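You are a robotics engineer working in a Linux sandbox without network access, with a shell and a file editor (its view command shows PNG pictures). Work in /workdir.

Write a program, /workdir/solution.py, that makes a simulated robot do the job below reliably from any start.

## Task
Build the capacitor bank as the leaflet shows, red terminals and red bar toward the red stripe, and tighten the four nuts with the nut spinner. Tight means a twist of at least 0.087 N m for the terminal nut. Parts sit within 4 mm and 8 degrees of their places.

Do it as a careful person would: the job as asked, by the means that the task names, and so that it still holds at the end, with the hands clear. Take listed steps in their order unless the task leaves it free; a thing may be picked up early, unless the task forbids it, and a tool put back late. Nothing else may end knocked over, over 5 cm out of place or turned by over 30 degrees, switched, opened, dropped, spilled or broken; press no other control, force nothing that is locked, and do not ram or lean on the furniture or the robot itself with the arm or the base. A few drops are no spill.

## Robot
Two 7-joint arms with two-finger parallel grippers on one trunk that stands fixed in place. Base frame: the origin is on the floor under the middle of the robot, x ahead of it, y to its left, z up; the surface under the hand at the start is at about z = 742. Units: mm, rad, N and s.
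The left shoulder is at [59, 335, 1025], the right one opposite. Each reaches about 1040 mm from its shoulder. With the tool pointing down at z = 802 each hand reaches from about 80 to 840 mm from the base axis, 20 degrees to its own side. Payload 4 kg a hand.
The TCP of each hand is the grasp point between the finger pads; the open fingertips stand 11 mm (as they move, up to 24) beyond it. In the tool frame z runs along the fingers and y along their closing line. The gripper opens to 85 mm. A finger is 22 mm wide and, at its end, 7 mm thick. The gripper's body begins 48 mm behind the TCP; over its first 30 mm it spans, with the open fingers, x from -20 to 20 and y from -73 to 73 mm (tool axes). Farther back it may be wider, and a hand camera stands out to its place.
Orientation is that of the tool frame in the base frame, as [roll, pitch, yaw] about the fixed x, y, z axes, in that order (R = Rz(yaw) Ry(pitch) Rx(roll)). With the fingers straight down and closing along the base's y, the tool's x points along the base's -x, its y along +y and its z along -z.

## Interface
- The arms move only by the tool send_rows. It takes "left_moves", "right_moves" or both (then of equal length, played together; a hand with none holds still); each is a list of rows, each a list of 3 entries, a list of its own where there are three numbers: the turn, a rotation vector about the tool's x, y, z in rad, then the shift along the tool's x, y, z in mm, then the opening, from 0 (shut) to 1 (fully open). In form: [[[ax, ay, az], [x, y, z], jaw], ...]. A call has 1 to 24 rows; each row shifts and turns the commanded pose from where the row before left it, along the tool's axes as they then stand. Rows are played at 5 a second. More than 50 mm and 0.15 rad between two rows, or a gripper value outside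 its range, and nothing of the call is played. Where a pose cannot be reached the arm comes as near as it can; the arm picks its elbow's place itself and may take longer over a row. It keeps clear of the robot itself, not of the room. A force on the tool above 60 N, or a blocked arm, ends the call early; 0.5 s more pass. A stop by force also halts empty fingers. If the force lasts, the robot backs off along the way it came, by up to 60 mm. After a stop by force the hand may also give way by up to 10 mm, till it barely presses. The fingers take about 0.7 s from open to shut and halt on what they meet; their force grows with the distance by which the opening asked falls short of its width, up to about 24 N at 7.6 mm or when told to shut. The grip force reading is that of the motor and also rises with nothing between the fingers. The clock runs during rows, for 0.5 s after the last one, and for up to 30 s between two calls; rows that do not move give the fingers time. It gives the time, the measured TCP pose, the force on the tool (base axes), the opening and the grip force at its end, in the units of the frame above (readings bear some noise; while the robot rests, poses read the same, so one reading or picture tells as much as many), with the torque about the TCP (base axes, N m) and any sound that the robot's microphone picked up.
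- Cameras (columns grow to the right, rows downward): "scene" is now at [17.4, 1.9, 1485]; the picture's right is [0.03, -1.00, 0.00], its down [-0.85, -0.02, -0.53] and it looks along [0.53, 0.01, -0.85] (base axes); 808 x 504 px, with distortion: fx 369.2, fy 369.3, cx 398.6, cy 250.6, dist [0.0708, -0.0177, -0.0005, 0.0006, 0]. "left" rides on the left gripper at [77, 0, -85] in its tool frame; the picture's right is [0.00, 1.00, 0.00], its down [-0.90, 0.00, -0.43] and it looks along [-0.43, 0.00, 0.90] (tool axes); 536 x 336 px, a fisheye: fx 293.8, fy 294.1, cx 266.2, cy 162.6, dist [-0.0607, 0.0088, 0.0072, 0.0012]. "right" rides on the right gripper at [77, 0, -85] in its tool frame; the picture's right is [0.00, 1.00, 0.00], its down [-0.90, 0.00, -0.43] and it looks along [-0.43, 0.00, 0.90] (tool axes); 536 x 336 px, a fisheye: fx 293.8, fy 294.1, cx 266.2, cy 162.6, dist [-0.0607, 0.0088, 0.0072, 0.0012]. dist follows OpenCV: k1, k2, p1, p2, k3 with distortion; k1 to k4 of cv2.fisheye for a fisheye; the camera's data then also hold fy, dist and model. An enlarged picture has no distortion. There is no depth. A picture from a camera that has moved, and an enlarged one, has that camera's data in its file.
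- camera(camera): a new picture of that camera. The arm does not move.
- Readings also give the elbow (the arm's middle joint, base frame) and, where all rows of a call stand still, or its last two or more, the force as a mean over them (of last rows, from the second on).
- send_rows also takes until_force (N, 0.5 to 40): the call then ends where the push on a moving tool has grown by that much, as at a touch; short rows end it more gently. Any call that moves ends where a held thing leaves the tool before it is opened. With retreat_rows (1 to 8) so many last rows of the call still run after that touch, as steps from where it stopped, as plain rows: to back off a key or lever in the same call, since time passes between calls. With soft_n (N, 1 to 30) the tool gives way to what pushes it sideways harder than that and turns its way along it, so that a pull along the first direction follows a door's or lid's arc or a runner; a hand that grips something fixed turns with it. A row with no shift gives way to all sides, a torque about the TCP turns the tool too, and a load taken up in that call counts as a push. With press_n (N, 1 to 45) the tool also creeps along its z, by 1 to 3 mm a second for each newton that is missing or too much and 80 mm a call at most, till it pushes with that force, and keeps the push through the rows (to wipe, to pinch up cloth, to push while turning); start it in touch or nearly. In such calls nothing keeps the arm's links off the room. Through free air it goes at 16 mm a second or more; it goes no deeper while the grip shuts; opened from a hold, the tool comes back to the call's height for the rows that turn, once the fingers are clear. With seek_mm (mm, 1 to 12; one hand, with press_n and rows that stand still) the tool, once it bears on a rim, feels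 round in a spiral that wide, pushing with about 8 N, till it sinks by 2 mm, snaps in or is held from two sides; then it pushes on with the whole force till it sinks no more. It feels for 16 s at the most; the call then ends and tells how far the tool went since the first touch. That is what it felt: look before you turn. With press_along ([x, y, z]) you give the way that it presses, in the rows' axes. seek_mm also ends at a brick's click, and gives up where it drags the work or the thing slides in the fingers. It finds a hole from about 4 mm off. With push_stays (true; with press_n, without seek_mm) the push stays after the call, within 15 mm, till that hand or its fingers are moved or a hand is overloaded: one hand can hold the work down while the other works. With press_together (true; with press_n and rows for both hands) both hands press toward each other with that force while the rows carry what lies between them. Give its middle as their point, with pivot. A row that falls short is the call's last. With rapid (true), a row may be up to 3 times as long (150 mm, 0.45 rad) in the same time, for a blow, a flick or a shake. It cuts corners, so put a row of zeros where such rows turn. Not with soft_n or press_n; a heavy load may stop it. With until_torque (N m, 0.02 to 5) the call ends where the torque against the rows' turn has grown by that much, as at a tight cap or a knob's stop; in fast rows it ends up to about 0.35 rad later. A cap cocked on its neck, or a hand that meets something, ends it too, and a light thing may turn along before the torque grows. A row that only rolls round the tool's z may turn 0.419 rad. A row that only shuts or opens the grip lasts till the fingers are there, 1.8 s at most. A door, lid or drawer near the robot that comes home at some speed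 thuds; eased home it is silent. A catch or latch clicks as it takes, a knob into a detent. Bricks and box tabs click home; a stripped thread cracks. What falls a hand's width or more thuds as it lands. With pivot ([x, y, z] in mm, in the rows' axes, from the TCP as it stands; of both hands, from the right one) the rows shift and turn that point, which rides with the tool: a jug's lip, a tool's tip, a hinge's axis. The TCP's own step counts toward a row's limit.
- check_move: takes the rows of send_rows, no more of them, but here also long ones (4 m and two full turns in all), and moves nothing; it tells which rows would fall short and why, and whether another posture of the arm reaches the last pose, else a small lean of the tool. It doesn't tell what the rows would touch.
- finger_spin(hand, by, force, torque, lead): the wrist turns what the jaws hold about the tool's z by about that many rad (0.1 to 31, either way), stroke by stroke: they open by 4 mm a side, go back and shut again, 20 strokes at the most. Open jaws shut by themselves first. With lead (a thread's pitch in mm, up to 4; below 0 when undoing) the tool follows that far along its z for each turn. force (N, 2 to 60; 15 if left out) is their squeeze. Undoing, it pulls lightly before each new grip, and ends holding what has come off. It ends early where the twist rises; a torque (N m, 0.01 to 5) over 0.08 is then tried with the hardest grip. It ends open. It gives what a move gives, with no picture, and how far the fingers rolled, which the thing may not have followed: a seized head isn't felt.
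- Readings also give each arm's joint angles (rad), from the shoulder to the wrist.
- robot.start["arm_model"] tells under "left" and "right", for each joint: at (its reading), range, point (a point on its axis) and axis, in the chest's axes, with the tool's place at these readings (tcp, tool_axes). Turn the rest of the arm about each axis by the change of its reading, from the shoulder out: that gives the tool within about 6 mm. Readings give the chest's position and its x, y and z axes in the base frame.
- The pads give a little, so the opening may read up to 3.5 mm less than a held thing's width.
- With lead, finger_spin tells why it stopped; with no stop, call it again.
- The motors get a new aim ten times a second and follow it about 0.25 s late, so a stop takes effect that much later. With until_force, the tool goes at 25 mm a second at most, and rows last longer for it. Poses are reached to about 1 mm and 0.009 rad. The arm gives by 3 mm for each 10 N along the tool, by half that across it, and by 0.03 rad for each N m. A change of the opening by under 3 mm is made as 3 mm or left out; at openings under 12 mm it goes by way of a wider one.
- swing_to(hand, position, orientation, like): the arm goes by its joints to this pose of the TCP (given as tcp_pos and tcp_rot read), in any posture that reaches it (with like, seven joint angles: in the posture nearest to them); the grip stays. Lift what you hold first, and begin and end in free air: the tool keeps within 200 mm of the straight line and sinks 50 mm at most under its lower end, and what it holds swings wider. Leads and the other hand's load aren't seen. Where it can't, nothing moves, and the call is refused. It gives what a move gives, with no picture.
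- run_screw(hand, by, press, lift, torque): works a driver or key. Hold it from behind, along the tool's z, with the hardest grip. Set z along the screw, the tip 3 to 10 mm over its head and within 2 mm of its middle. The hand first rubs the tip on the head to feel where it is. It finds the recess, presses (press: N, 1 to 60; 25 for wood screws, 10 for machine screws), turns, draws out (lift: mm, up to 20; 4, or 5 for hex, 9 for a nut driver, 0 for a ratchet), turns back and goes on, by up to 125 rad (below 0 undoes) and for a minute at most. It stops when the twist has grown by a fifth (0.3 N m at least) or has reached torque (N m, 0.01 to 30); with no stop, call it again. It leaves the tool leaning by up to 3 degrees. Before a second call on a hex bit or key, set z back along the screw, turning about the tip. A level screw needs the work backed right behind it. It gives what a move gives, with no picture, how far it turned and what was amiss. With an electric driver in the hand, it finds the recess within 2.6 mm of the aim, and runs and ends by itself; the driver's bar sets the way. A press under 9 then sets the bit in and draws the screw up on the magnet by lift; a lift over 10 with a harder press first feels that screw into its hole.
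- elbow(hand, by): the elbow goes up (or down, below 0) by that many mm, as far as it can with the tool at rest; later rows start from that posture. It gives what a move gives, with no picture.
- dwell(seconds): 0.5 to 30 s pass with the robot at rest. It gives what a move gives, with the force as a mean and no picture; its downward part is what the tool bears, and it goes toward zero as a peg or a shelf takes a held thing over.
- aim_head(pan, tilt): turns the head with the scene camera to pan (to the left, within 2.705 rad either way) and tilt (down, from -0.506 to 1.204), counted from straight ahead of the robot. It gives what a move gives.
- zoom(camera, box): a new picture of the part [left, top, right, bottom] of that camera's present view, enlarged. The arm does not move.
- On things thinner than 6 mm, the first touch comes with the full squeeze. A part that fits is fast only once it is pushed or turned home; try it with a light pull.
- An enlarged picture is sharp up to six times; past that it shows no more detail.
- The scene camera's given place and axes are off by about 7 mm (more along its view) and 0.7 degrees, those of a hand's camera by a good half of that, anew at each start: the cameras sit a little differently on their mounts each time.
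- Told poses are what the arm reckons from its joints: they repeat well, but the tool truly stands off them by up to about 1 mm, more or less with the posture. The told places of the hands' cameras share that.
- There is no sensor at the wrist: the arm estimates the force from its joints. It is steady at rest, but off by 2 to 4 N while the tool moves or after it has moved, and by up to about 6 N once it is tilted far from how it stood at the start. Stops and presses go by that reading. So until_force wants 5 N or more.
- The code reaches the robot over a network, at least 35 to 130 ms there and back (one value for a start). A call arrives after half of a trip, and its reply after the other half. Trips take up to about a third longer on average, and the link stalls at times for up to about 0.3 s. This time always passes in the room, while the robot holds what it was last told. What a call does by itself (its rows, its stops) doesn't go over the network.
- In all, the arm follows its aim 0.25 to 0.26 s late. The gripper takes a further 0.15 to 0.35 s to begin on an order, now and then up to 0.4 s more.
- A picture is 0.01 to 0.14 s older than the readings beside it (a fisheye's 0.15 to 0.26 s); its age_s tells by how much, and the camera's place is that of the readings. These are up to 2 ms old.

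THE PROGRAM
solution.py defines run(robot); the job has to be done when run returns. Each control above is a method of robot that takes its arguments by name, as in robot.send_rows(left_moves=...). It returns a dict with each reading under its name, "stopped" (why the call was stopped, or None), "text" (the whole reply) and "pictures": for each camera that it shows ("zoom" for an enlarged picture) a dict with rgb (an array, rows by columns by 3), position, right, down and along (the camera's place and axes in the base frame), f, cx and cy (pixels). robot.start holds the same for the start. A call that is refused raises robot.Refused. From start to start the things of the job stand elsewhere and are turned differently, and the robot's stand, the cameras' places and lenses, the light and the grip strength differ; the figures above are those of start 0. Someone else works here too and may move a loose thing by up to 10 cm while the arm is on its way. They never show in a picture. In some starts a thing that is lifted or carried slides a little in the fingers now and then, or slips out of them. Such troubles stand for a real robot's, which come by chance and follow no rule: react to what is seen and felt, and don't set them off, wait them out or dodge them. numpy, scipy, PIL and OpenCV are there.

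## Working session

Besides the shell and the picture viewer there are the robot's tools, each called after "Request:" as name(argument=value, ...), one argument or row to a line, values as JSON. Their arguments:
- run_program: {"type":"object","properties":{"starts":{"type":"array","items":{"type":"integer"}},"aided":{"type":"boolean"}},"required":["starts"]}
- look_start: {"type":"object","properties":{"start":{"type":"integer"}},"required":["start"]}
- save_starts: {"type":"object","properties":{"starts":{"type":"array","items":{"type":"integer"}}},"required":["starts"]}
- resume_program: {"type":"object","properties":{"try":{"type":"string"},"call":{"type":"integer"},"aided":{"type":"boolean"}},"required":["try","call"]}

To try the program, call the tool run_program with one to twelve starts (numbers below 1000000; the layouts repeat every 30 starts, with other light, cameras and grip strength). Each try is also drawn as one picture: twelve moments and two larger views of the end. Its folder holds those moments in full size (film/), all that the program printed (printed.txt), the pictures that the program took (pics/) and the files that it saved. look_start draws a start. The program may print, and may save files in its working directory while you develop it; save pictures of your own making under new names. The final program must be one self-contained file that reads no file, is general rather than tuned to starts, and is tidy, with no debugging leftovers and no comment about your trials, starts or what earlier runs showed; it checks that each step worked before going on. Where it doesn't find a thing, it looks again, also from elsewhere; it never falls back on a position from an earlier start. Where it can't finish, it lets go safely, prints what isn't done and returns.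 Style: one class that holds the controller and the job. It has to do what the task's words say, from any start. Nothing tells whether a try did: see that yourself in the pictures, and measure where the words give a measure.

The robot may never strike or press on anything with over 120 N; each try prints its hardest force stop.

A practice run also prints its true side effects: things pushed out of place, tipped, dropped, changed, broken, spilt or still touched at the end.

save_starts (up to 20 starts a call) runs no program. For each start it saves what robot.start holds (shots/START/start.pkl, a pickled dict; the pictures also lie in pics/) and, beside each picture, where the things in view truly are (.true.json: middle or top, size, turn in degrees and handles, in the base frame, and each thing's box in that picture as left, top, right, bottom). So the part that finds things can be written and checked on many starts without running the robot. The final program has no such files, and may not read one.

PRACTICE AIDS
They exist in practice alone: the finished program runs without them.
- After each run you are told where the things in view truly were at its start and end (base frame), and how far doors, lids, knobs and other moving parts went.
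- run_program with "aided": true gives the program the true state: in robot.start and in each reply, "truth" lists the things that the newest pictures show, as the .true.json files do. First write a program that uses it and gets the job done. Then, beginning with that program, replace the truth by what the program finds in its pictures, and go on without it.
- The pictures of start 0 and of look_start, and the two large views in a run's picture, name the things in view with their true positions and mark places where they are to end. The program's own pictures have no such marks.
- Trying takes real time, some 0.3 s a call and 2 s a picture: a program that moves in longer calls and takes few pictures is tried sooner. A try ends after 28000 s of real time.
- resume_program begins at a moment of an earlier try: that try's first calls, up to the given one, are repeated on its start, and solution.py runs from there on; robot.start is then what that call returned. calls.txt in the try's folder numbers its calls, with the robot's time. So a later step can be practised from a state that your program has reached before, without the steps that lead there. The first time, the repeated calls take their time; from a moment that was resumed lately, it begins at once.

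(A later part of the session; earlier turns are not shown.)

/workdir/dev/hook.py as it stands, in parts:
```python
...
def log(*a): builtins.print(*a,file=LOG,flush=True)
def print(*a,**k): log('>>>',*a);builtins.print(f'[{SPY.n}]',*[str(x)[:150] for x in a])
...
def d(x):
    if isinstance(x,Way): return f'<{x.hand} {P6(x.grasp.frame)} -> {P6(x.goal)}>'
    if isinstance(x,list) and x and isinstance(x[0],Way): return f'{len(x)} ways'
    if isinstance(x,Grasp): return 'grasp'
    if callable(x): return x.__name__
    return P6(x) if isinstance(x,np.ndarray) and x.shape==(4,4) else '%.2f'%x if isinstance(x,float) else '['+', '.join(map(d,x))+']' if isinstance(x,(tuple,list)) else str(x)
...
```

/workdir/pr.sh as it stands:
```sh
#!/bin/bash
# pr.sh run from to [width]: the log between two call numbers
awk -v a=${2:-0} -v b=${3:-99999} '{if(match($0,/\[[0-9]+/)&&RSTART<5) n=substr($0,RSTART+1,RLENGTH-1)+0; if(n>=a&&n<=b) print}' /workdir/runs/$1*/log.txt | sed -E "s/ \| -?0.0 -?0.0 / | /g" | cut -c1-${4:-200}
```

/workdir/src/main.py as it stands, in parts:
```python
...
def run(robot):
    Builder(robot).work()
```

```bash
cd /workdir; tail -12 runs/029_start280/log.txt | cut -c1-200; for s in 270 271 272 274 276 277 278 280 281; do echo "== $s"; grep -A40 "TAKE_OFF_BAR" runs/029_start$s/log.txt | grep "TAKE_OFF\|miss\|>>>\|grip\|TAKEN" | cut -c1-190 | sed 's/stopped in row/row/; s/; the commanded.*//' | head -24; done
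```

```text
  File "solution.py", line 1750, in g
    log(f'[{SPY.n} t{SPY.t:.0f} r{real()-T0:.0f}] {name}',*[d(x) for x in a if not isinstance(x,dict)],'->',d(r),*more)
                                                            ~^^^
  File "solution.py", line 1734, in d
    if isinstance(x,Way): return f'<{x.hand} {P6(x.grasp.frame)} -> {P6(x.goal)}>'
                                                                     ~~^^^^^^^^
  File "solution.py", line 1699, in P6
    def P6(T): return '(%.1f %.1f %.1f | %.1f %.1f %.1f)'%(*T[:3,3],*np.degrees(Rotation.from_matrix(T[:3,:3]).as_euler('xyz')))
                                                            ~^^^^^^
TypeError: 'NoneType' object is not subscriptable

>>> EXC TypeError("'NoneType' object is not subscriptable")
== 270
[323] TAKE_OFF_BAR nut 1 [-16.8  -12.11  93.  ] plate(458,44,756|-27,0) nut(438,40,837|-54,180) nut(579,91,760|-90,0) nut(579,49,760|-90,0) nut(579,7,760|-90,0)
      miss (0.5 0.2 0.4 | 0.0 0.1 -0.0) in plate [ 13.46 -19.02 104.83] None
      miss (0.4 0.7 -0.3 | 0.0 0.2 -0.0) in plate [ 13.41 -22.19 105.53] None
      miss (-0.6 -0.2 -0.4 | -0.2 -0.3 -0.1) in plate [ 12.23 -21.45  94.63] None
      miss (0.7 -0.4 -0.2 | 0.2 -0.1 0.0) in plate [ -5.37 -20.92  94.43] None
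      miss (0.9 0.5 -12.5 | 0.2 0.1 0.0) in plate [-26.97  -9.94 107.83] row 10 (left hand): the force on the tool changed by as much as was asked
>>> Trouble: the fingers met something on their way to the nut 1
[449] TAKE_OFF_BAR nut 1 [-4.8  -6.11 93.  ] plate(458,44,756|-27,0) nut(432,44,837|-54,180) nut(451,41,837|-2,0) nut(579,49,760|-90,0) nut(579,7,760|-90,0)
      miss (0.2 0.0 -0.3 | -0.4 0.1 -0.1) in plate [ 14.15 -19.36 105.53] None
      miss (0.3 -1.0 -0.7 | 0.1 -0.1 -0.1) in plate [ 14.11 -20.82 105.93] None
      miss (0.6 0.6 0.0 | 0.1 -0.2 -0.1) in plate [ 14.34 -22.47  94.23] None
      miss (-0.5 0.7 -0.3 | -0.2 0.2 0.2) in plate [ -8.48 -22.58  94.53] None
      miss (0.5 0.4 -3.0 | 0.1 0.1 0.0) in plate [-29.45 -10.31  98.33] row 10 (left hand): the force on the tool changed by as much as was asked
>>> Trouble: the fingers met something on their way to the nut 1
[522] TAKE_OFF_BAR nut 1 [-21.8  -11.11  93.  ] plate(458,44,756|-27,0) nut(428,41,837|-47,180) nut(434,50,837|12,0) nut(579,49,760|-90,0) nut(579,7,760|-90,0)
      miss (-0.3 0.3 0.2 | -0.2 0.0 -0.1) in plate [ 11.21 -19.73 105.03] None
      miss (0.2 0.1 -0.5 | -0.2 0.1 -0.1) in plate [ 11.71 -22.18 105.73] None
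      miss (0.1 0.1 -0.3 | 0.3 -0.2 -0.2) in plate [ 11.48 -22.03  94.53] None
      miss (0.2 -0.3 -0.3 | -0.1 0.0 0.2) in plate [ -7.25 -21.74  94.53] None
      miss (0.2 0.2 -2.8 | 0.0 0.4 0.1) in plate [-29.06 -10.41  98.13] None
>>> Trouble: the fingers met something on their way to the nut 1
>>> nut 1 False
[568 t895 r1301] grip left 0 -> 10.00 F [-0.3, 1.9, 1.1] w 10.0
[581 t916 r1333] grip left 20.00 -> 20.10 F [-1.3, 1.8, -2.2] w 20.1
== 271
[438] TAKE_OFF_BAR nut 3 [ 3.11 -7.77 93.  ] plate(404,75,756|-100,0) nut(399,108,842|-10,0) nut(410,42,842|-11,0) nut(385,52,840|-5,90) nut(397,73,837|171,180)
      miss (-0.9 -0.0 0.3 | 0.1 -0.1 -0.2) in plate [-16.79 -19.15 104.95] None
      miss (0.6 -0.3 -0.4 | 0.1 -0.1 -0.2) in plate [-15.23 -21.62 105.65] None
      miss (0.5 -0.6 -9.3 | 0.6 -0.1 -0.2) in plate [-15.38 -21.12 103.55] row 5 (left hand): the force on the tool changed by as much as was asked
>>> Trouble: the finger did not get behind the nut 3
[467] TAKE_OFF_BAR nut 3 [ 3.11 -7.77 93.  ] plate(404,75,756|-100,0) nut(399,108,842|-10,0) nut(410,42,842|-11,0) nut(385,52,840|-4,90) nut(397,73,837|172,180)
      miss (-0.1 0.1 -1.0 | 0.3 -0.1 -0.3) in plate [-15.84 -20.49 106.25] None
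      miss (0.3 -0.6 0.1 | -0.1 0.0 0.2) in plate [-15.44 -22.63 105.15] None
      miss (0.4 -0.5 -9.6 | 0.1 0.0 0.1) in plate [-15.3  -22.73 103.85] row 5 (left hand): the force on the tool changed by as much as was asked
>>> Trouble: the finger did not get behind the nut 3
[496] TAKE_OFF_BAR nut 3 [ 3.11 -7.77 93.  ] plate(404,75,756|-100,0) nut(399,108,842|-10,0) nut(410,42,842|-11,0) nut(385,52,840|-4,90) nut(396,73,837|172,180)
      miss (0.4 -0.2 1.0 | -0.2 0.0 -0.0) in plate [-15.35 -20.34 104.25] None
      miss (-0.3 -0.3 -0.4 | -0.1 0.0 -0.0) in plate [-16.01 -22.84 105.65] None
      miss (-0.3 -0.1 -9.4 | 0.5 0.3 -0.0) in plate [-15.84 -22.79 103.65] row 5 (left hand): the force on the tool changed by as much as was asked
>>> Trouble: the finger did not get behind the nut 3
>>> nut 3 False
[528] TAKE_OFF_BAR nut 4 [ 3.11 -7.77 93.  ] plate(404,75,756|-100,0) nut(399,108,842|-10,0) nut(410,42,842|-11,0) nut(385,52,840|-4,90) nut(397,73,837|172,180)
      miss (-0.9 0.1 -0.5 | 0.2 -0.1 0.2) in plate [-16.73 -20.1  105.75] None
      miss (0.6 -0.2 -0.4 | 0.2 -0.1 0.2) in plate [-15.17 -22.56 105.65] None
      miss (0.6 -0.8 -9.6 | 0.2 -0.0 -0.1) in plate [-15.13 -21.95 103.85] row 5 (left hand): the force on the tool changed by as much as was asked
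>>> Trouble: the finger did not get behind the nut 4
[557] TAKE_OFF_BAR nut 4 [ 3.11 -7.77 93.  ] plate(404,75,756|-100,0) nut(399,108,842|-10,0) nut(410,42,842|-11,0) nut(385,52,840|-4,90) nut(396,74,837|173,180)
      miss (0.7 0.2 -0.2 | 0.0 0.0 -0.1) in plate [-15.08 -20.85 105.45] None
      miss (-0.2 -0.2 0.0 | 0.0 0.0 -0.1) in plate [-15.89 -23.13 105.25] None
== 272
[301] TAKE_OFF_BAR nut 1 [-9.02 -8.64 93.  ] plate(399,156,756|94,0) nut(531,148,760|-95,0) nut(527,106,760|-95,0) nut(524,64,760|-95,0) nut(408,149,840|-168,90)
      miss (0.1 -0.2 -0.3 | -0.1 -0.0 0.1) in plate [ 15.26 -19.48 105.58] None
      miss (-0.0 0.1 0.3 | -0.1 -0.0 0.1) in plate [ 15.15 -22.48 104.98] None
      miss (-0.1 0.0 -0.3 | -0.1 -0.0 0.1) in plate [ 15.05 -22.47  94.58] None
      miss (-0.2 -0.0 -0.2 | -0.1 -0.0 0.1) in plate [ -4.01 -22.77  94.48] None
      miss (-0.1 0.3 -12.4 | -0.1 -0.3 0.3) in plate [-26.24 -11.75 107.78] row 10 (left hand): the force on the tool changed by as much as was asked
>>> Trouble: the fingers met something on their way to the nut 1
[453] TAKE_OFF_BAR nut 1 [-17.02  -7.64  93.  ] plate(399,156,756|94,0) nut(408,140,840|49,90) nut(527,106,760|-95,0) nut(524,64,760|-95,0) nut(412,135,840|-177,90)
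      miss (-0.1 0.5 -0.8 | -0.2 -0.0 0.1) in plate [ 13.94 -20.9  106.08] None
      miss (-0.2 -0.2 0.4 | -0.1 0.0 -0.0) in plate [ 13.9  -22.86 104.88] None
      miss (0.2 -0.2 -0.0 | 0.4 0.0 0.1) in plate [ 14.31 -22.59  94.28] None
      miss (-0.0 -0.0 -0.8 | -0.1 0.0 0.1) in plate [ -4.97 -23.28  95.08] None
      miss (0.1 0.7 -0.7 | -0.2 -0.3 0.1) in plate [-27.11 -12.6   96.08] None
[478 t716 r1108] grip left 0 -> 9.70 F [0.8, 0.0, 1.3] w 9.7
    try: _tob(self,name);log('   TAKEN OFF')
== 274
[313] TAKE_OFF_BAR nut 1 [-20.5   -7.36  93.  ] plate(446,252,756|-111,0) nut(447,273,837|37,0) nut(485,5,760|-91,0) nut(484,-37,760|-91,0) nut(483,-79,760|-91,0)
      miss (-0.1 0.1 -0.7 | 0.1 0.0 0.1) in plate [ 12.9  -18.92 105.95] None
      miss (-0.5 0.0 -0.1 | 0.1 -0.0 0.0) in plate [ 12.58 -21.5  105.35] None
      miss (0.7 0.3 -0.3 | 0.1 -0.0 0.0) in plate [ 13.77 -21.8   94.55] None
      miss (-0.6 0.2 -0.5 | -0.2 -0.1 0.0) in plate [ -6.63 -21.78  94.75] None
      miss (0.1 -0.1 -12.8 | 0.1 -0.2 0.2) in plate [-27.88  -9.55 108.15] row 10 (left hand): the force on the tool changed by as much as was asked
>>> Trouble: the fingers met something on their way to the nut 1
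>>> nut 1 True
[372 t633 r923] grip left 0 -> 10.00 F [-0.7, -0.1, -0.7] w 10.0
[420] TAKE_OFF_BAR nut 2 [12.5   9.64 93.  ] plate(446,252,756|-111,0) nut(448,277,837|37,0) nut(451,237,837|42,0) nut(484,-37,760|-91,0) nut(483,-79,760|-91,0)
      miss (-0.3 -0.3 -1.1 | 0.1 0.1 -0.1) in plate [-13.24  20.39 106.35] None
      miss (-0.3 0.4 -0.3 | 0.0 0.1 -0.1) in plate [-13.24  23.83 105.55] None
      miss (-0.2 -0.6 -0.1 | 0.1 0.1 -0.1) in plate [-13.3   22.82  94.35] None
      miss (10.2 0.1 -1.6 | -0.1 0.3 0.1) in plate [-4.78 23.57 95.85] row 9 (left hand): the force on the tool changed by as much as was asked
      miss (-0.7 -0.4 -0.1 | -0.0 0.0 0.4) in plate [28.24 11.36 95.45] None
[451 t757 r1112] grip left 0 -> 10.00 F [-2.9, -0.5, 4.0] w 10.0
    try: _tob(self,name);log('   TAKEN OFF')
== 276
[313] TAKE_OFF_BAR nut 1 [-10.14  -8.31  93.  ] plate(400,38,756|-179,0) nut(410,46,837|-31,0)
      miss (-0.2 -0.3 -0.4 | -0.0 0.0 0.0) in plate [ 13.39 -21.46 105.66] None
      miss (0.1 -0.0 -0.3 | 0.1 0.0 -0.1) in plate [ 13.71 -24.42 105.56] None
      miss (0.0 -1.0 -10.1 | -0.1 -0.3 0.2) in plate [ 13.52 -23.5  104.36] row 5 (left hand): the force on the tool changed by as much as was asked
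>>> Trouble: the finger did not get behind the nut 1
[349] TAKE_OFF_BAR nut 1 [-11.14  -9.31  93.  ] plate(400,38,756|-179,0) nut(410,47,837|-31,0)
      miss (0.1 0.1 -0.4 | -0.1 -0.2 0.2) in plate [ 13.52 -21.71 105.66] None
      miss (0.1 -0.4 -0.1 | -0.1 0.3 0.1) in plate [ 13.68 -23.92 105.36] None
      miss (-0.0 -0.8 -9.6 | 0.1 0.1 0.2) in plate [ 13.52 -23.44 103.86] row 4 (left hand): the force on the tool changed by as much as was asked
>>> Trouble: the finger did not get behind the nut 1
[407] TAKE_OFF_BAR nut 1 [-11.14  -9.31  93.  ] plate(400,38,756|-179,0) nut(410,48,837|-31,0)
      miss (0.0 -0.6 0.9 | 0.0 -0.4 0.0) in plate [ 13.14 -20.83 104.36] None
      miss (-0.4 0.2 -0.3 | 0.1 0.1 -0.1) in plate [ 12.84 -24.29 105.56] None
      miss (-0.2 -0.1 -9.9 | 0.4 -0.2 0.0) in plate [ 12.95 -23.88 104.16] row 5 (left hand): the force on the tool changed by as much as was asked
>>> Trouble: the finger did not get behind the nut 1
[465] TAKE_OFF_BAR nut 1 [-11.14  -9.31  93.  ] plate(400,38,756|-179,0) nut(411,47,837|-31,0)
      miss (0.6 0.2 0.0 | -0.1 -0.1 0.1) in plate [ 13.65 -21.55 105.26] None
      miss (0.0 -0.3 -0.1 | -0.0 -0.1 0.1) in plate [ 13.09 -23.69 105.36] None
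      miss (-0.2 -0.3 0.0 | -0.0 0.4 -0.2) in plate [ 13.11 -23.68  94.26] None
      miss (0.1 -0.4 -0.3 | 0.1 -0.0 -0.2) in plate [ -5.76 -23.32  94.56] None
      miss (-0.1 -0.1 0.4 | 0.2 -0.0 0.2) in plate [-27.85 -11.66  94.96] None
[491 t889 r1298] grip left 0 -> 9.90 F [0.5, -0.2, 1.1] w 9.9
    try: _tob(self,name);log('   TAKEN OFF')
== 277
[519] TAKE_OFF_BAR nut 3 [16.75 -9.87 93.  ] plate(369,132,756|-5,0) nut(336,123,842|25,0) nut(402,139,842|25,0) nut(391,120,837|-170,180) nut(382,123,840|35,35)
      miss (0.2 0.2 -0.3 | -0.0 0.0 -0.1) in plate [-14.35 -20.75 105.53] None
      miss (0.4 0.1 -0.8 | 0.0 0.0 0.3) in plate [-14.22 -23.32 106.03] None
      miss (0.3 0.5 -10.8 | -0.1 0.3 0.3) in plate [-14.16 -23.78 105.03] row 4 (left hand): the force on the tool changed by as much as was asked
>>> Trouble: the finger did not get behind the nut 3
[576] TAKE_OFF_BAR nut 3 [13.75 -8.87 93.  ] plate(369,132,756|-5,0) nut(336,123,842|25,0) nut(402,139,842|25,0) nut(391,118,837|-170,180) nut(383,122,840|35,35)
      miss (0.1 -0.3 -1.0 | -0.2 0.2 -0.0) in plate [-14.47 -20.59 106.23] None
      miss (0.2 0.1 -0.3 | 0.3 -0.3 -0.0) in plate [-14.59 -23.5  105.53] None
      miss (0.4 -0.2 -0.1 | -0.1 0.2 -0.0) in plate [-14.23 -23.33  94.33] None
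      miss (-0.2 0.1 -0.3 | -0.1 0.0 -0.0) in plate [  4.1  -23.61  94.53] None
      miss (-0.9 0.1 -2.3 | 0.5 0.1 -0.1) in plate [ 25.5  -11.74  97.63] None
>>> Trouble: the fingers met something on their way to the nut 3
[649] TAKE_OFF_BAR nut 3 [ 19.75 -12.87  93.  ] plate(369,132,756|-5,0) nut(336,123,842|25,0) nut(401,139,842|25,0) nut(391,114,837|-174,180) nut(390,120,841|9,45)
      miss (-0.3 -0.5 0.1 | 0.0 0.2 0.1) in plate [-14.3  -19.94 105.13] None
      miss (0.4 0.1 -0.9 | -0.1 -0.3 -0.5) in plate [-13.82 -23.35 106.13] None
      miss (0.5 1.0 -11.2 | -0.1 -0.2 -0.0) in plate [-13.62 -24.23 105.43] row 4 (left hand): the force on the tool changed by as much as was asked
>>> Trouble: the finger did not get behind the nut 3
>>> nut 3 False
[684] TAKE_OFF_BAR nut 4 [ 19.75 -13.87  93.  ] plate(369,132,756|-5,0) nut(336,123,842|25,0) nut(402,139,842|25,0) nut(391,114,837|-174,180) nut(390,120,841|9,43)
      miss (0.0 -0.1 -0.8 | -0.1 0.2 -0.0) in plate [-13.94 -20.76 106.03] None
      miss (0.4 -0.5 0.2 | -0.1 0.2 -0.0) in plate [-13.53 -23.13 105.03] None
      miss (-0.5 -0.1 -0.4 | 0.0 -0.3 -0.0) in plate [-14.61 -23.46  94.63] None
      miss (1.0 0.6 -0.3 | 0.0 0.1 -0.0) in plate [  6.07 -23.87  94.53] None
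      miss (0.9 -0.1 -2.5 | 0.2 0.2 -0.0) in plate [ 27.89 -11.14  97.83] None
== 278
[356] TAKE_OFF_BAR nut 1 [-7.09 -9.94 93.  ] plate(314,-8,756|23,0) nut(297,-24,840|130,90) nut(311,-20,837|-4,0) nut(576,115,760|-52,0) nut(602,81,760|-52,0)
      miss (0.5 -0.4 0.7 | -0.2 0.0 0.3) in plate [ 13.97 -20.38 104.59] None
      miss (-0.7 0.3 -0.7 | 0.4 -0.3 0.3) in plate [ 12.64 -23.53 105.99] None
      miss (-0.5 1.1 -10.7 | 0.2 -0.3 -0.1) in plate [ 12.86 -24.35 104.99] row 4 (left hand): the force on the tool changed by as much as was asked
>>> Trouble: the finger did not get behind the nut 1
[389] TAKE_OFF_BAR nut 1 [-7.09 -8.94 93.  ] plate(314,-8,756|23,0) nut(297,-24,840|143,90) nut(311,-19,837|-4,0) nut(576,115,760|-52,0) nut(602,81,760|-52,0)
      miss (-0.1 0.3 0.7 | -0.1 -0.1 -0.0) in plate [ 13.31 -20.61 104.59] None
      miss (-0.7 -0.4 -0.1 | 0.4 0.1 0.1) in plate [ 12.78 -22.43 105.39] None
      miss (0.2 0.4 0.2 | -0.1 -0.1 0.0) in plate [ 13.54 -23.42  94.09] None
      miss (0.6 0.2 0.1 | -0.1 0.0 0.1) in plate [ -4.94 -23.09  94.19] None
      miss (-0.0 0.7 -0.0 | -0.1 0.2 0.0) in plate [-27.44 -11.81  95.39] None
[415 t680 r997] grip left 0 -> 11.50 F [-0.2, -1.8, 2.3] w 11.5
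    try: _tob(self,name);log('   TAKEN OFF')
== 280
[419] TAKE_OFF_BAR nut 1 [-17.9  -8.9  93. ] plate(439,-58,756|91,0) nut(448,-82,841|56,137) nut(446,-73,840|9,35) nut(549,-25,760|-91,0) nut(548,-67,760|-91,0)
      miss (-0.2 0.6 0.6 | 0.1 -0.2 -0.0) in plate [ 11.63 -19.98 104.63] None
      miss (0.0 -0.0 -0.8 | 0.1 -0.2 -0.0) in plate [ 11.88 -22.09 106.03] None
      miss (0.1 0.1 -0.2 | 0.1 0.3 -0.0) in plate [ 12.2  -22.19  94.43] None
      miss (1.6 0.2 -0.4 | -0.4 -0.0 -0.0) in plate [ -5.43 -22.38  94.63] None
      miss (-0.4 0.1 -1.1 | -0.0 0.3 0.0) in plate [-29.24 -10.27  96.43] row 10 (left hand): the force on the tool changed by as much as was asked
[451 t714 r1055] grip left 0 -> 11.50 F [-3.3, 3.5, 8.3] w 11.5
    try: _tob(self,name);log('   TAKEN OFF')
== 281
[409] TAKE_OFF_BAR nut 3 [ 5.27 -6.38 93.  ] plate(476,-17,756|-94,0) nut(468,13,842|-4,0) nut(485,-49,842|-4,0) nut(470,-22,840|-28,90) nut(577,-113,760|-90,0)
      miss (-0.9 0.1 -0.0 | -0.0 0.2 -0.3) in plate [-14.52 -19.25 105.29] None
      miss (-0.5 -0.6 -0.8 | -0.0 0.3 0.2) in plate [-14.12 -21.23 106.09] None
      miss (0.1 -0.4 -9.6 | 0.0 -0.3 0.2) in plate [-13.75 -21.36 103.89] row 3 (left hand): the force on the tool changed by as much as was asked
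>>> Trouble: the finger did not get behind the nut 3
[441] TAKE_OFF_BAR nut 3 [ 4.27 -6.38 93.  ] plate(476,-17,756|-94,0) nut(468,13,842|-4,0) nut(485,-49,842|-4,0) nut(470,-22,840|-19,90) nut(577,-113,760|-90,0)
      miss (0.2 -0.4 -0.1 | 0.1 -0.1 0.0) in plate [-14.47 -19.05 105.39] None
      miss (-0.0 0.2 -0.3 | 0.2 0.4 0.1) in plate [-14.5  -22.36 105.59] None
      miss (0.2 -0.2 -10.8 | 0.2 0.2 -0.0) in plate [-14.33 -21.93 105.09] row 4 (left hand): the force on the tool changed by as much as was asked
>>> Trouble: the finger did not get behind the nut 3
[470] TAKE_OFF_BAR nut 3 [ 4.27 -6.38 93.  ] plate(476,-17,756|-94,0) nut(467,13,842|-4,0) nut(485,-49,842|-4,0) nut(469,-22,840|-18,90) nut(577,-113,760|-90,0)
      miss (-1.1 -0.2 0.1 | 0.3 -0.1 0.0) in plate [-15.69 -19.91 105.19] None
      miss (0.8 -0.2 -0.5 | -0.1 0.0 0.0) in plate [-13.74 -22.73 105.79] None
      miss (0.7 -0.4 -9.6 | 0.4 -0.1 -0.2) in plate [-13.9  -22.34 103.89] row 6 (left hand): the force on the tool changed by as much as was asked
>>> Trouble: the finger did not get behind the nut 3
[499] TAKE_OFF_BAR nut 3 [ 4.27 -7.38 93.  ] plate(476,-17,756|-94,0) nut(467,13,842|-4,0) nut(485,-49,842|-4,0) nut(468,-22,840|-4,90) nut(577,-113,760|-90,0)
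      miss (-0.0 -0.6 -0.3 | 0.1 -0.3 -0.4) in plate [-14.81 -19.49 105.59] None
      miss (-0.1 -0.3 -0.6 | 0.2 0.2 0.1) in plate [-14.67 -22.45 105.89] None
      miss (0.2 -0.2 -9.8 | 0.2 0.2 0.1) in plate [-14.36 -22.53 104.09] row 5 (left hand): the force on the tool changed by as much as was asked
>>> Trouble: the finger did not get behind the nut 3
>>> nut 3 False
[528 t906 r1318] grip left 0 -> 9.90 F [0.7, 0.9, 0.3] w 9.9
[541 t927 r1350] grip left 19.90 -> 19.80 F [0.4, -0.4, 0.1] w 19.8
>>> Trouble: the nut 4 has slipped out of the left hand
```

```bash
cd /workdir && ./pr.sh 029_start279 215 320 230 | head -90; echo ....; ./pr.sh 029_start279 698 770 200
```

```text
   [217] fit blue bar q=0.93 (345.1 -119.6 742.0 | -3.7) d=(-1.0 0.4 0.0 | 0.1) T:blue bar(346,-120,755|-4,0)
[219 t388 r547] approach left (344.8 -124.8 778.8 | 180.0 0.0 -3.7) -> 0.33 F [-0.3, 1.9, -2.3] w 16.0
[222 t391 r552] grip left 0 -> 3.50 F [-0.1, 0.9, 0.2] w 3.5
   [225] fit blue bar q=0.90 (344.8 -119.4 773.3 | -0.0 0.2 -3.9) d=(0.1 0.1 0.0 | -0.1 0.1 0.1) T:blue bar(345,-120,787|-4,0)
[225 t393 r557] check_hold left -> (0.1 -5.3 36.8 | 179.9 -0.1 -0.1)
[225 t393 r557] pick blue bar <left (0.0 -5.2 36.8 | 180.0 0.0 0.0) -> (470.9 -52.0 868.8 | 180.0 0.0 88.7)> -> None
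   [226] send_rows {} => ['heard: thud', 'stopped in row 7 (left hand): the held thing left the tool'] install/aim/aim/sees/travel
[227 t397 r563] grip left 12.50 -> 12.80 F [0.8, 0.7, -1.1] w 12.8
>>> Trouble: the blue bar has slipped out of the left hand
[230 t405 r571] clear_hands -> None
   [234] candidates plate at [455. -52.]: 0.83(457,-54,741|-92) 0.68(435,-90,741|-119) plate(455,-51,756|-92,0)
   [234] fit plate q=0.96 (454.7 -51.4 741.7 | -92.1) d=(-0.3 -0.1 0.0 | -0.1) T:plate(455,-51,756|-92,0)
[234 t411 r579] sight left plate [454.83 -51.71 741.7 ] -> True
   [238] candidates blue bar at [ 384. -118.]: 0.63(362,-102,741|-124) blue bar(372,-103,749|58,90)
   [238] fit blue bar q=0.25 (383.5 -117.6 741.7 | -0.4) d=(-0.0 0.3 0.0 | -0.2) T:blue bar(372,-103,749|58,90)
   [238] fit blue bar q=0.30 (383.8 -117.3 741.7 | 179.0) d=(-0.3 -0.6 0.0 | -0.8) T:blue bar(372,-103,749|58,90)
   [238] fit blue bar q=0.40 (365.8 -104.1 741.7 | -128.1) d=(-0.9 3.4 0.0 | -4.1) T:blue bar(372,-103,749|58,90)
   [238] fit blue bar q=0.49 (355.3 -102.0 741.7 | 49.5) d=(-3.2 6.5 0.0 | -6.5) T:blue bar(372,-103,749|58,90)
   [238] candidates fallen blue bar at [ 384. -118.]: 1.02(360,-96,741|-31) blue bar(372,-103,749|58,90)
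   [242] candidates blue bar at [361. -97.]: blue bar(372,-103,749|58,90)
   [242] candidates fallen blue bar at [361. -97.]: 1.02(361,-95,741|-31) blue bar(372,-103,749|58,90)
[242 t426 r603] examine left blue bar [360.52 -96.92 741.7 ] -> True
[242 t426 r603] sight left blue bar [ 383.52 -117.92  741.7 ] -> True
[246 t437 r616] survey blue bar holder -> None plate(454,-51|-92) holder(600,-20|-84) blue bar(361,-95|-31) leaflet(716,-110|-88) spinner(404,-326|-4) 
        truth plate(455,-51,756|-92,0) capacitor(455,-21,795|-93,0) capacitor(454,-83,795|-93,0) barrier(454,-52,838|89,0) red bar(443,-51,846|-91,0) blue bar(372,-103,749|58,90) nut(593,40,760|-86,0) nut(596,-2,760|-86,0) nut(600
[252 t470 r666] approach left (347.8 -120.4 769.5 | 180.0 0.0 58.0) -> -0.79 F [0.4, 1.5, -0.9] w 16.0
[254 t473 r670] grip left 0 -> 2.60 F [-0.4, 1.0, -0.6] w 2.6
[255 t474 r672] check_hold left -> (28.0 -1.3 27.8 | 180.0 0.0 90.0)
[255 t474 r672] pick blue bar <left (1.3 -28.0 27.8 | 180.0 0.0 90.0) -> (511.3 122.0 769.8 | 180.0 0.0 90.0)> -> None
[258 t480 r687] check_hold left -> (28.0 -1.3 27.8 | 180.0 0.0 90.0)
[260 t483 r692] approach left (511.3 122.0 763.8 | 180.0 0.0 90.0) 6 2 -> 7.62 F [1.1, 1.7, 1.7] w 2.6
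[261 t485 r694] grip left 16.60 -> 16.60 F [0.8, 1.1, 1.3] w 16.6
[262 t486 r696] put_down left (510.0 150.0 742.0 | 0.0) -> None
[262 t486 r696] relocate blue bar 24 ways -> None
   [266] candidates blue bar at [510. 150.]: blue bar(524,149,749|90,90)
   [266] fit blue bar q=0.11 (511.0 149.1 741.7 | 0.8) d=(0.7 -0.8 0.0 | 0.6) T:blue bar(524,149,749|90,90)
   [266] fit blue bar q=0.09 (511.0 149.6 741.7 | -179.5) d=(-0.6 0.3 0.0 | 0.4) T:blue bar(524,149,749|90,90)
   [266] candidates fallen blue bar at [510. 150.]: 1.01(509,146,741|0) blue bar(524,149,749|90,90)
   [270] candidates blue bar at [509. 147.]: blue bar(524,149,749|90,90)
   [270] candidates fallen blue bar at [509. 147.]: 1.02(510,147,741|0) blue bar(524,149,749|90,90)
[270 t500 r714] examine left blue bar [509.33 146.98 741.7 ] -> True
[270 t500 r714] sight left blue bar [510.33 149.98 741.7 ] -> True
[274 t509 r724] survey blue bar holder -> None plate(454,-51|-92) holder(600,-20|-84) blue bar(510,147|0) leaflet(716,-116|-88) spinner(404,-326|-4) 
        truth plate(455,-51,756|-92,0) capacitor(455,-21,795|-93,0) capacitor(454,-83,795|-93,0) barrier(454,-52,838|89,0) red bar(443,-51,846|-91,0) blue bar(524,149,749|90,90) nut(593,40,760|-86,0) nut(596,-2,760|-86,0) nut(600,
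[279 t524 r744] approach left (531.5 148.0 767.9 | 180.0 10.0 0.0) -> 0.04 F [1.5, 1.8, -0.7] w 32.0
[284 t529 r750] grip left 0 -> 19.50 F [2.0, 0.7, 0.0] w 19.5
[285 t530 r752] check_hold left -> (-16.3 -0.0 29.4 | -180.0 10.0 0.0)
[285 t530 r752] pick blue bar <left (21.2 0.0 26.1 | 180.0 10.0 0.0) -> (308.9 90.0 775.2 | 180.0 -62.0 0.0)> -> None
>>> Trouble: the left hand did not arrive (out of reach)
[292 t548 r784] survey blue bar holder -> None plate(454,-51|-92) holder(600,-20|-84) leaflet(716,-118|-86) spinner(406,-326|-4) 
        truth plate(455,-51,756|-92,0) capacitor(455,-21,795|-93,0) capacitor(454,-83,795|-93,0) barrier(454,-52,838|89,0) red bar(443,-51,846|-91,0) blue bar(404,331,1160|-180,78) nut(593,40,760|-86,0) nut(596,-2,760|-86,0) nut(6
   [295] send_rows {} => ['the left upper arm leant on something, up to 55 N', 'hardest press of base, trunk or arm so far: 42 N', 'stops so far: 1', 'stopped in row 8 (left hand): the arm was blocked (upper arm on something outsi
>>> Trouble: the left hand did not arrive (stopped in row 8 (left hand): the arm was blocked (upper arm on something outside); the commanded pose is now the measured one)
[299 t579 r837] survey blue bar holder -> None plate(454,-51|-92) holder(600,-20|-84) leaflet(716,-110|-88) spinner(406,-326|-4) 
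        truth plate(455,-51,756|-92,0) capacitor(455,-21,795|-93,0) capacitor(454,-83,795|-93,0) barrier(454,-52,838|89,0) red bar(443,-51,846|-91,0) blue bar(404,331,1160|-180,78) nut(593,40,760|-86,0) nut(596,-2,760|-86,0) nut(6
   [302] send_rows {} => ['the left upper arm leant on something, up to 50 N', 'hardest press of base, trunk or arm so far: 42 N', 'stops so far: 2', 'stopped in row 8 (left hand): the arm was blocked (upper arm on something outsi
>>> Trouble: the left hand did not arrive (stopped in row 8 (left hand): the arm was blocked (upper arm on something outside); the commanded pose is now the measured one)
[306 t609 r893] survey blue bar holder -> None plate(454,-51|-92) holder(600,-20|-84) leaflet(716,-110|-88) spinner(406,-326|-4) 
        truth plate(455,-51,756|-92,0) capacitor(455,-21,795|-93,0) capacitor(454,-83,795|-93,0) barrier(454,-52,838|89,0) red bar(443,-51,846|-91,0) blue bar(404,331,1159|-178,75) nut(593,40,760|-86,0) nut(596,-2,760|-86,0) nut(6
   [309] send_rows {} => ['the left upper arm leant on something, up to 50 N', 'hardest press of base, trunk or arm so far: 42 N', 'stops so far: 3', 'stopped in row 8 (left hand): the arm was blocked (upper arm on something outsi
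>>> Trouble: the left hand did not arrive (stopped in row 8 (left hand): the arm was blocked (upper arm on something outside); the commanded pose is now the measured one)
[313 t638 r943] survey blue bar holder -> None plate(454,-51|-92) holder(600,-20|-84) leaflet(716,-118|-86) spinner(406,-326|-4) 
        truth plate(455,-51,756|-92,0) capacitor(455,-21,795|-93,0) capacitor(454,-83,795|-93,0) barrier(454,-52,838|89,0) red bar(443,-51,846|-91,0) blue bar(404,331,1158|-177,68) nut(593,40,760|-86,0) nut(596,-2,760|-86,0) nut(6
   [315] swing_to {} => ['heard: thud', 'hardest press of base, trunk or arm so far: 42 N', 'stops so far: 3', 'stopped (left hand): the held thing left the tool'] clear_hands/lay_aside/put_down/travel/swing
[316 t650 r963] grip left 29 -> 28.80 F [-0.9, 2.0, 0.2] w 28.8
>>> Trouble: the blue bar has slipped out of the left hand
[319 t659 r973] clear_hands -> None
....
[700 t1217 r1801] approach left (442.8 -78.2 861.1 | -180.0 0.0 -91.0) 8.00 4.00 -> 11.52 F [0.6, 0.6, -0.1] w 16.0
      miss (-0.7 -0.9 -11.5 | 0.2 -0.2 -0.1) in plate [ 25.9  -10.42 106.9 ] stopped in row 11 (left hand): the force on the tool changed by as much as was asked; the commanded pose now lies on the ro
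>>> Trouble: the fingers met something on their way to the nut 3
[703 t1230 r1814] clear_hands -> None
   [707] candidates plate at [455. -52.]: 0.82(458,-54,741|-92) 0.65(434,-102,741|-119) plate(455,-52,756|-92,0)
   [707] fit plate q=0.97 (454.8 -51.8 741.7 | -92.1) d=(-0.2 -0.4 0.0 | -0.0) T:plate(455,-52,756|-92,0)
[707 t1236 r1823] sight left plate [455.14 -51.99 741.7 ] -> True
   [711] fit nut q=0.50 (445.1 -83.8 840.7 | 0.2 0.0 -68.4) d=(0.2 2.6 0.0 | 0.2 0.0 23.7) T:nut(444,-74,837|2,0)
   [715] fit nut q=0.00 (442.5 -83.5 840.7 | -92.1) d=(0.0 0.0 0.0 | 0.0) T:nut(444,-74,837|2,0)
   [719] fit nut q=0.82 (441.6 -84.6 840.7 | 3.2 -0.2 -70.5) d=(1.2 -0.9 0.0 | 3.2 -0.2 21.6) T:nut(444,-74,837|2,0)
[719 t1251 r1842] sees left (402.4 -39.0 951.5 | -179.8 -0.1 -47.4) [nut 3] -> True
[719 t1251 r1842] confirm left nut 3 (442.5 -83.5 840.7 | -92.1) -> True
=== MARK start_nut ('nut 3',) True call 720 t 1252.5 r 1843
>>> nut 3 True
   [724] candidates holder at [598. -23.]: 1.02(597,-22,741|-84) 0.86(601,-58,741|-84) 0.83(597,13,741|-88) holder(598,-23,752|-86,0)
   [724] fit holder q=0.88 (598.3 -22.8 742.0 | -85.8) d=(-0.2 0.1 0.0 | -0.1) T:holder(598,-23,752|-86,0)
   [724] fit holder q=0.99 (597.8 -22.7 741.7 | -85.4) d=(0.8 0.5 0.0 | -1.4) T:holder(598,-23,752|-86,0)
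[724 t1258 r1851] sight left holder [598.25 -23.02 742.  ] -> True
   [726] fit nut q=1.00 (602.7 -85.5 757.7 | -85.9) d=(-0.0 -0.2 0.0 | -0.5) T:nut(603,-85,760|-86,0)
[726 t1260 r1853] find_nut nut 4 -> None
[726 t1260 r1853] plan nut 4 -> [0.60, <left (-0.0 1.7 25.1 | 180.0 0.0 90.0) -> (468.5 -22.4 867.8 | 180.0 0.0 -2.1)>]
   [731] fit nut q=1.00 (602.2 -85.4 757.7 | -85.9) d=(-0.2 -0.4 0.0 | 0.1) T:nut(603,-85,760|-86,0)
[733 t1268 r1864] approach left (603.9 -85.2 782.8 | 180.0 0.0 4.1) -> -0.79 F [1.2, 0.7, 0.2] w 18.9
[737 t1273 r1870] grip left 0 -> 9.90 F [0.4, 1.6, -0.1] w 9.9
   [740] fit nut q=1.00 (602.6 -85.2 780.4 | -0.6 -0.0 -85.9) d=(-0.1 0.3 1.7 | -0.6 0.0 0.2) T:nut(602,-85,782|-86,0)
[740 t1275 r1875] check_hold left -> (-1.4 -0.1 23.4 | 179.4 -0.0 89.8)
[740 t1275 r1875] pick nut 4 <left (-0.0 1.7 25.1 | 180.0 0.0 90.0) -> (468.5 -22.4 867.8 | 180.0 0.0 -2.1)> -> None
   [744] fit stud q=1.00 (466.1 -21.8 842.7 | -92.1) d=(-0.4 -0.8 0.0 | 0.0) 
[744 t1284 r1894] sees left (468.5 -22.4 867.8 | 180.0 0.0 87.9) [stud] -> True
[747] PROVOKE ('nut 4', 15, 14, 35)
[750 t1293 r1909] grip left 19.90 -> 19.80 F [0.4, 1.7, -1.1] w 19.8
>>> Trouble: the nut 4 has slipped out of the left hand
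[753 t1301 r1917] clear_hands -> None
   [757] candidates plate at [455. -52.]: 0.81(457,-54,741|-92) 0.64(435,-102,741|-116) plate(455,-52,756|-92,0)
   [757] fit plate q=0.96 (454.7 -51.8 741.7 | -92.1) d=(0.0 -0.1 0.0 | 0.1) T:plate(455,-52,756|-92,0)
[757 t1307 r1926] sight left plate [454.79 -51.82 741.7 ] -> True
   [761] fit nut q=0.50 (464.6 -22.5 840.7 | 0.4 -0.1 -73.6) d=(0.3 -2.1 0.0 | 0.4 -0.1 18.4) T:nut(466,-30,837|31,180)
   [765] fit nut q=0.00 (466.7 -22.3 840.7 | -92.1) d=(0.0 0.0 0.0 | -0.0) T:nut(466,-30,837|31,180)
   [769] fit nut q=0.89 (464.8 -24.1 840.7 | 3.6 0.8 -74.7) d=(1.9 -1.8 0.0 | 3.6 0.8 17.4) T:nut(466,-30,837|31,180)
[769 t1322 r1948] sees left (421.5 17.1 951.6 | -179.9 0.0 -40.9) [nut 4] -> True
[769 t1322 r1948] confirm left nut 4 (466.7 -22.3 840.7 | -92.1) -> True
=== MARK start_nut ('nut 4',) True call 770 t 1323.8 r 1949
>>> nut 4 True
```

```bash
cd /workdir && grep -h OBLIQUE runs/029_*/log.txt | cut -c1-150; echo; python3 - <<'E'
import re,glob,collections
H=collections.defaultdict(list)
for f in glob.glob('runs/02[6-8]_*/log.txt'):
    L=open(f).read().split('\n');run=[]
    for l in L:
        m=re.match(r'\s+\[(\d+)\] fit nut q=([\d.]+) \(([-\d.]+) ([-\d.]+) ([-\d.]+)',l)
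        if m and 830<float(m[5])<846: run.append((float(m[2]),f[5:-8],m[1]))
        m=re.match(r'\[\d+ t\d+ r\d+\] (confirm|sees) ',l)
        if m and run:
            H[m[1]+str(l.count('nut '))]+=run;run=[]
for k,v in H.items():
    v.sort();print(k,len(v),collections.Counter(int(q*20)/20 for q,_,_ in v));print([x for x in v if x[0]<.92])
E
grep -h "fit nut" runs/029_start274/log.txt | sed -n 1,30p | cut -c1-150 | grep " 84[01]\."; sed -n 285,297p runs/029_start279/calls.txt | cut -c1-100
```

```text
OBLIQUE nut 1 left True [-0.31  0.57] station [-50. -70.] top station over plate [ 39. -13.]
OBLIQUE nut 2 left True [ 0.02 -0.16] station [-50.  70.] top station over plate [101.  12.]
OBLIQUE nut 1 left False [0. 0.] station [-50.  70.] top station over plate [-100.   -1.]
OBLIQUE nut 2 left True [-0.09  0.23] station [-50. -70.] top station over plate [-37.  27.]
OBLIQUE nut 1 left True [0.08 0.7 ] station [-50. -70.] top station over plate [ 41. -11.]
OBLIQUE nut 2 left True [ 0.02 -0.06] station [-50.  70.] top station over plate [103.  14.]
OBLIQUE nut 1 left False [0. 0.] station [-50.  70.] top station over plate [-101.  -13.]
OBLIQUE nut 2 left False [0. 0.] station [-50. -70.] top station over plate [-39.  13.]
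OBLIQUE nut 1 left True [0.3  0.22] station [-50. -70.] top station over plate [ 40. -13.]
OBLIQUE nut 2 left True [ 0.31 -0.29] station [-49.  70.] top station over plate [102.  13.]
OBLIQUE nut 1 left True [-0.4   0.93] station [-50. -70.] top station over plate [ 39. -12.]
OBLIQUE nut 2 left True [-0.18 -0.68] station [-50.  70.] top station over plate [101.  13.]

confirm1 101 Counter({1.0: 41, 0.9: 27, 0.95: 25, 0.85: 7, 0.8: 1})
[(0.83, '028_start25', '363'), (0.87, '026_start181', '342'), (0.87, '026_start189', '369'), (0.87, '026_start192', '433'), (0.87, '026_start193', '433'), (0.87, '028_start16', '349'), (0.87, '028_start18', '326'), (0.87, '028_start23', '357'), (0.9, '026_start184', '332'), (0.9, '026_start188', '329'), (0.9, '026_start188', '380'), (0.9, '026_start212', '381'), (0.9, '026_start212', '427'), (0.9, '028_start15', '427'), (0.9, '028_start20', '449'), (0.9, '028_start22', '346'), (0.9, '028_start22', '441'), (0.9, '028_start23', '450'), (0.9, '028_start25', '316')]
sees2 216 Counter({1.0: 195, 0.95: 15, 0.9: 5, 0.85: 1})
[(0.87, '026_start188', '1191')]
sees1 293 Counter({1.0: 161, 0.9: 21, 0.0: 19, 0.95: 15, 0.5: 14, 0.4: 12, 0.8: 8, 0.7: 7, 0.85: 7, 0.55: 6, 0.6: 6, 0.65: 6, 0.35: 5, 0.45: 3, 0.75: 3})
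[(0.0, '026_start210', '427'), (0.0, '026_start215', '350'), (0.0, '027_start244', '286'), (0.0, '027_start244', '520'), (0.0, '027_start244', '568'), (0.0, '027_start245', '289'), (0.0, '027_start245', '367'), (0.0, '027_start245', '674'), (0.0, '027_start245', '722'), (0.0, '027_start245', '770'), (0.0, '027_start245', '818'), (0.0, '027_start248', '336'), (0.0, '027_start248', '553'), (0.0, '027_start248', '819'), (0.0, '027_start248', '855'), (0.0, '027_start248', '895'), (0.0, '027_start248', '935'), (0.0, '027_start248', '975'), (0.0, '027_start251', '465'), (0.37, '027_start244', '282'), (0.37, '027_start244', '564'), (0.37, '027_start245', '786'), (0.37, '027_start248', '549'), (0.37, '027_start248', '851'), (0.4, '026_start210', '431'), (0.4, '027_start244', '516'), (0.4, '027_start244', '532'), (0.4, '027_start245', '383'), (0.4, '027_start245', '690'), (0.4, '027_start245', '738'), (0.4, '027_start248', '891'), (0.43, '026_start210', '443'), (0.43, '027_start244', '536'), (0.43, '027_start245', '305'), (0.43, '027_start251', '473'), (0.43, '027_start251', '481'), (0.47, '026_start215', '366'), (0.47, '027_start245', '285'), (0.47, '027_start245', '363'), (0.5, '026_start210', '423'), (0.5, '026_start210', '439'), (0.5, '026_start215', '362'), (0.5, '027_start245', '726'), (0.5, '027_start245', '778'), (0.5, '027_start251', '461'), (0.53, '026_start215', '346'), (0.53, '026_start215', '354'), (0.53, '027_start245', '670'), (0.53, '027_start245', '718'), (0.53, '027_start245', '766'), (0.53, '027_start245', '814'), (0.53, '027_start248', '332'), (0.53, '027_start248', '931'), (0.55, '026_start210', '435'), (0.56, '027_start245', '822'), (0.57, '027_start248', '815'), (0.57, '027_start248', '971'), (0.57, '027_start251', '477'), (0.59, '027_start245', '678'), (0.6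, '027_start245', '686'), (0.63, '027_start245', '379'), (0.63, '027_start245', '734'), (0.63, '027_start245', '774'), (0.63, '027_start245', '782'), (0.63, '027_start251', '469'), (0.65, '027_start245', '730'), (0.67, '027_start244', '290'), (0.67, '027_start244', '572'), (0.67, '027_start245', '301'), (0.67, '027_start248', '899'), (0.67, '027_start248', '939'), (0.7, '026_start215', '358'), (0.71, '027_start245', '293'), (0.71, '027_start245', '297'), (0.72, '027_start244', '524'), (0.73, '027_start248', '859'), (0.74, '027_start244', '528'), (0.74, '027_start245', '371'), (0.75, '027_start245', '375'), (0.75, '027_start245', '682'), (0.77, '027_start246', '669'), (0.8, '027_start244', '294'), (0.8, '027_start245', '826'), (0.8, '027_start248', '340'), (0.8, '027_start248', '823'), (0.81, '027_start248', '979'), (0.82, '027_start244', '576'), (0.83, '028_start23', '1064'), (0.83, '028_start23', '558'), (0.87, '026_start181', '1034'), (0.87, '027_start248', '557'), (0.87, '028_start22', '824'), (0.87, '028_start26', '1051'), (0.87, '028_start26', '1129'), (0.88, '028_start25', '1215'), (0.88, '028_start25', '1248'), (0.9, '026_start188', '969'), (0.9, '027_start245', '706'), (0.9, '027_start245', '802'), (0.9, '028_start17', '786'), (0.9, '028_start18', '605'), (0.9, '028_start18', '637'), (0.9, '028_start26', '860')]
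sees0 2 Counter({1.0: 2})
[]
   [285] fit nut q=0.50 (448.1 285.2 840.0 | 0.0 0.0 -83.1) d=(-0.0 -1.5 0.0 | 0.0 0.0 27.5) T:nut(447,273,837|37,0)
   [289] fit nut q=0.00 (449.5 284.7 840.0 | 0.0 0.0 -110.6) d=(0.0 0.0 0.0 | 0.0 0.0 -0.0) T:nut(447,273,837|37,0)
   [293] fit nut q=0.75 (448.5 281.9 840.0 | 0.4 -0.5 -104.0) d=(3.0 0.0 0.0 | 0.4 -0.5 6.6) T:nut(447,273,837|37,0)
   [297] fit nut q=0.87 (450.0 288.4 840.0 | -0.4 4.0 -103.7) d=(-3.7 -0.9 0.0 | -0.4 4.0 6.9) T:nut(447,273,837|37,0)
   [348] fit nut q=0.67 (451.2 285.2 840.0 | 0.0 0.0 -100.2) d=(-1.0 1.3 0.0 | 0.0 0.0 10.4) T:nut(448,277,837|37,0)
   [352] fit nut q=0.00 (449.7 284.8 840.0 | 0.0 0.0 -110.6) d=(-0.0 0.0 0.0 | 0.0 0.0 0.0) T:nut(448,277,837|37,0)
   [356] fit nut q=0.78 (447.9 282.1 840.0 | -4.0 -1.8 -103.7) d=(3.1 -0.7 0.0 | -4.0 -1.8 6.9) T:nut(448,277,837|37,0)
   [396] fit nut q=0.40 (449.7 218.1 840.0 | 0.0 0.0 -103.1) d=(0.6 1.4 0.0 | 0.0 0.0 7.6) T:nut(451,237,837|42,0)
   [400] fit nut q=0.00 (448.5 219.1 840.0 | 0.0 0.0 -110.6) d=(0.0 0.0 0.0 | 0.0 0.0 0.0) T:nut(451,237,837|42,0)
   [404] fit nut q=0.81 (446.9 215.9 840.0 | 4.6 -2.8 -142.6) d=(3.6 -0.3 0.0 | 4.6 -2.8 -32.0) T:nut(451,237,837|42,0)
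285 530.4 s send_rows
286 533.8 s send_rows
287 535.6 s swing_to
288 539.2 s send_rows
289 544.6 s send_rows
290 547.5 s swing_to
291 548.5 s aim_head
292 548.6 s zoom
293 553.9 s send_rows
294 562.5 s swing_to
295 564.7 s send_rows
296 569.1 s send_rows
297 577.6 s swing_to
```

```bash
cd /workdir && python3 - <<'E'
import cv2,numpy as np,glob
fs=['runs/029_start279/f0711_nut.jpg','runs/029_start279/f0719_nut.jpg','runs/029_start279/f0761_nut.jpg','runs/029_start279/f0769_nut.jpg']+sorted(glob.glob('runs/029_start274/f03[45]*_nut.jpg'))[-2:]
ims=[]
for f in fs:
    i=cv2.imread(f);h,w=i.shape[:2];c=i[h//2-h//4:h//2+h//4,w//2-h//4:w//2+h//4];ims.append(cv2.resize(c,(420,420)))
print(fs)
ims+=[ims[0]*0]*(6-len(ims))
cv2.imwrite('/tmp/r.png',np.vstack([np.hstack(ims[:3]),np.hstack(ims[3:6])]))
E
ls runs/029_start279/film
```

```text
['runs/029_start279/f0711_nut.jpg', 'runs/029_start279/f0719_nut.jpg', 'runs/029_start279/f0761_nut.jpg', 'runs/029_start279/f0769_nut.jpg', 'runs/029_start274/f0352_nut.jpg', 'runs/029_start274/f0356_nut.jpg']
00_0s.png
01_61s.png
02_107s.png
03_154s.png
04_223s.png
05_314s.png
06_397s.png
07_578s.png
08_796s.png
09_985s.png
10_1152s.png
11_1324s.png
```

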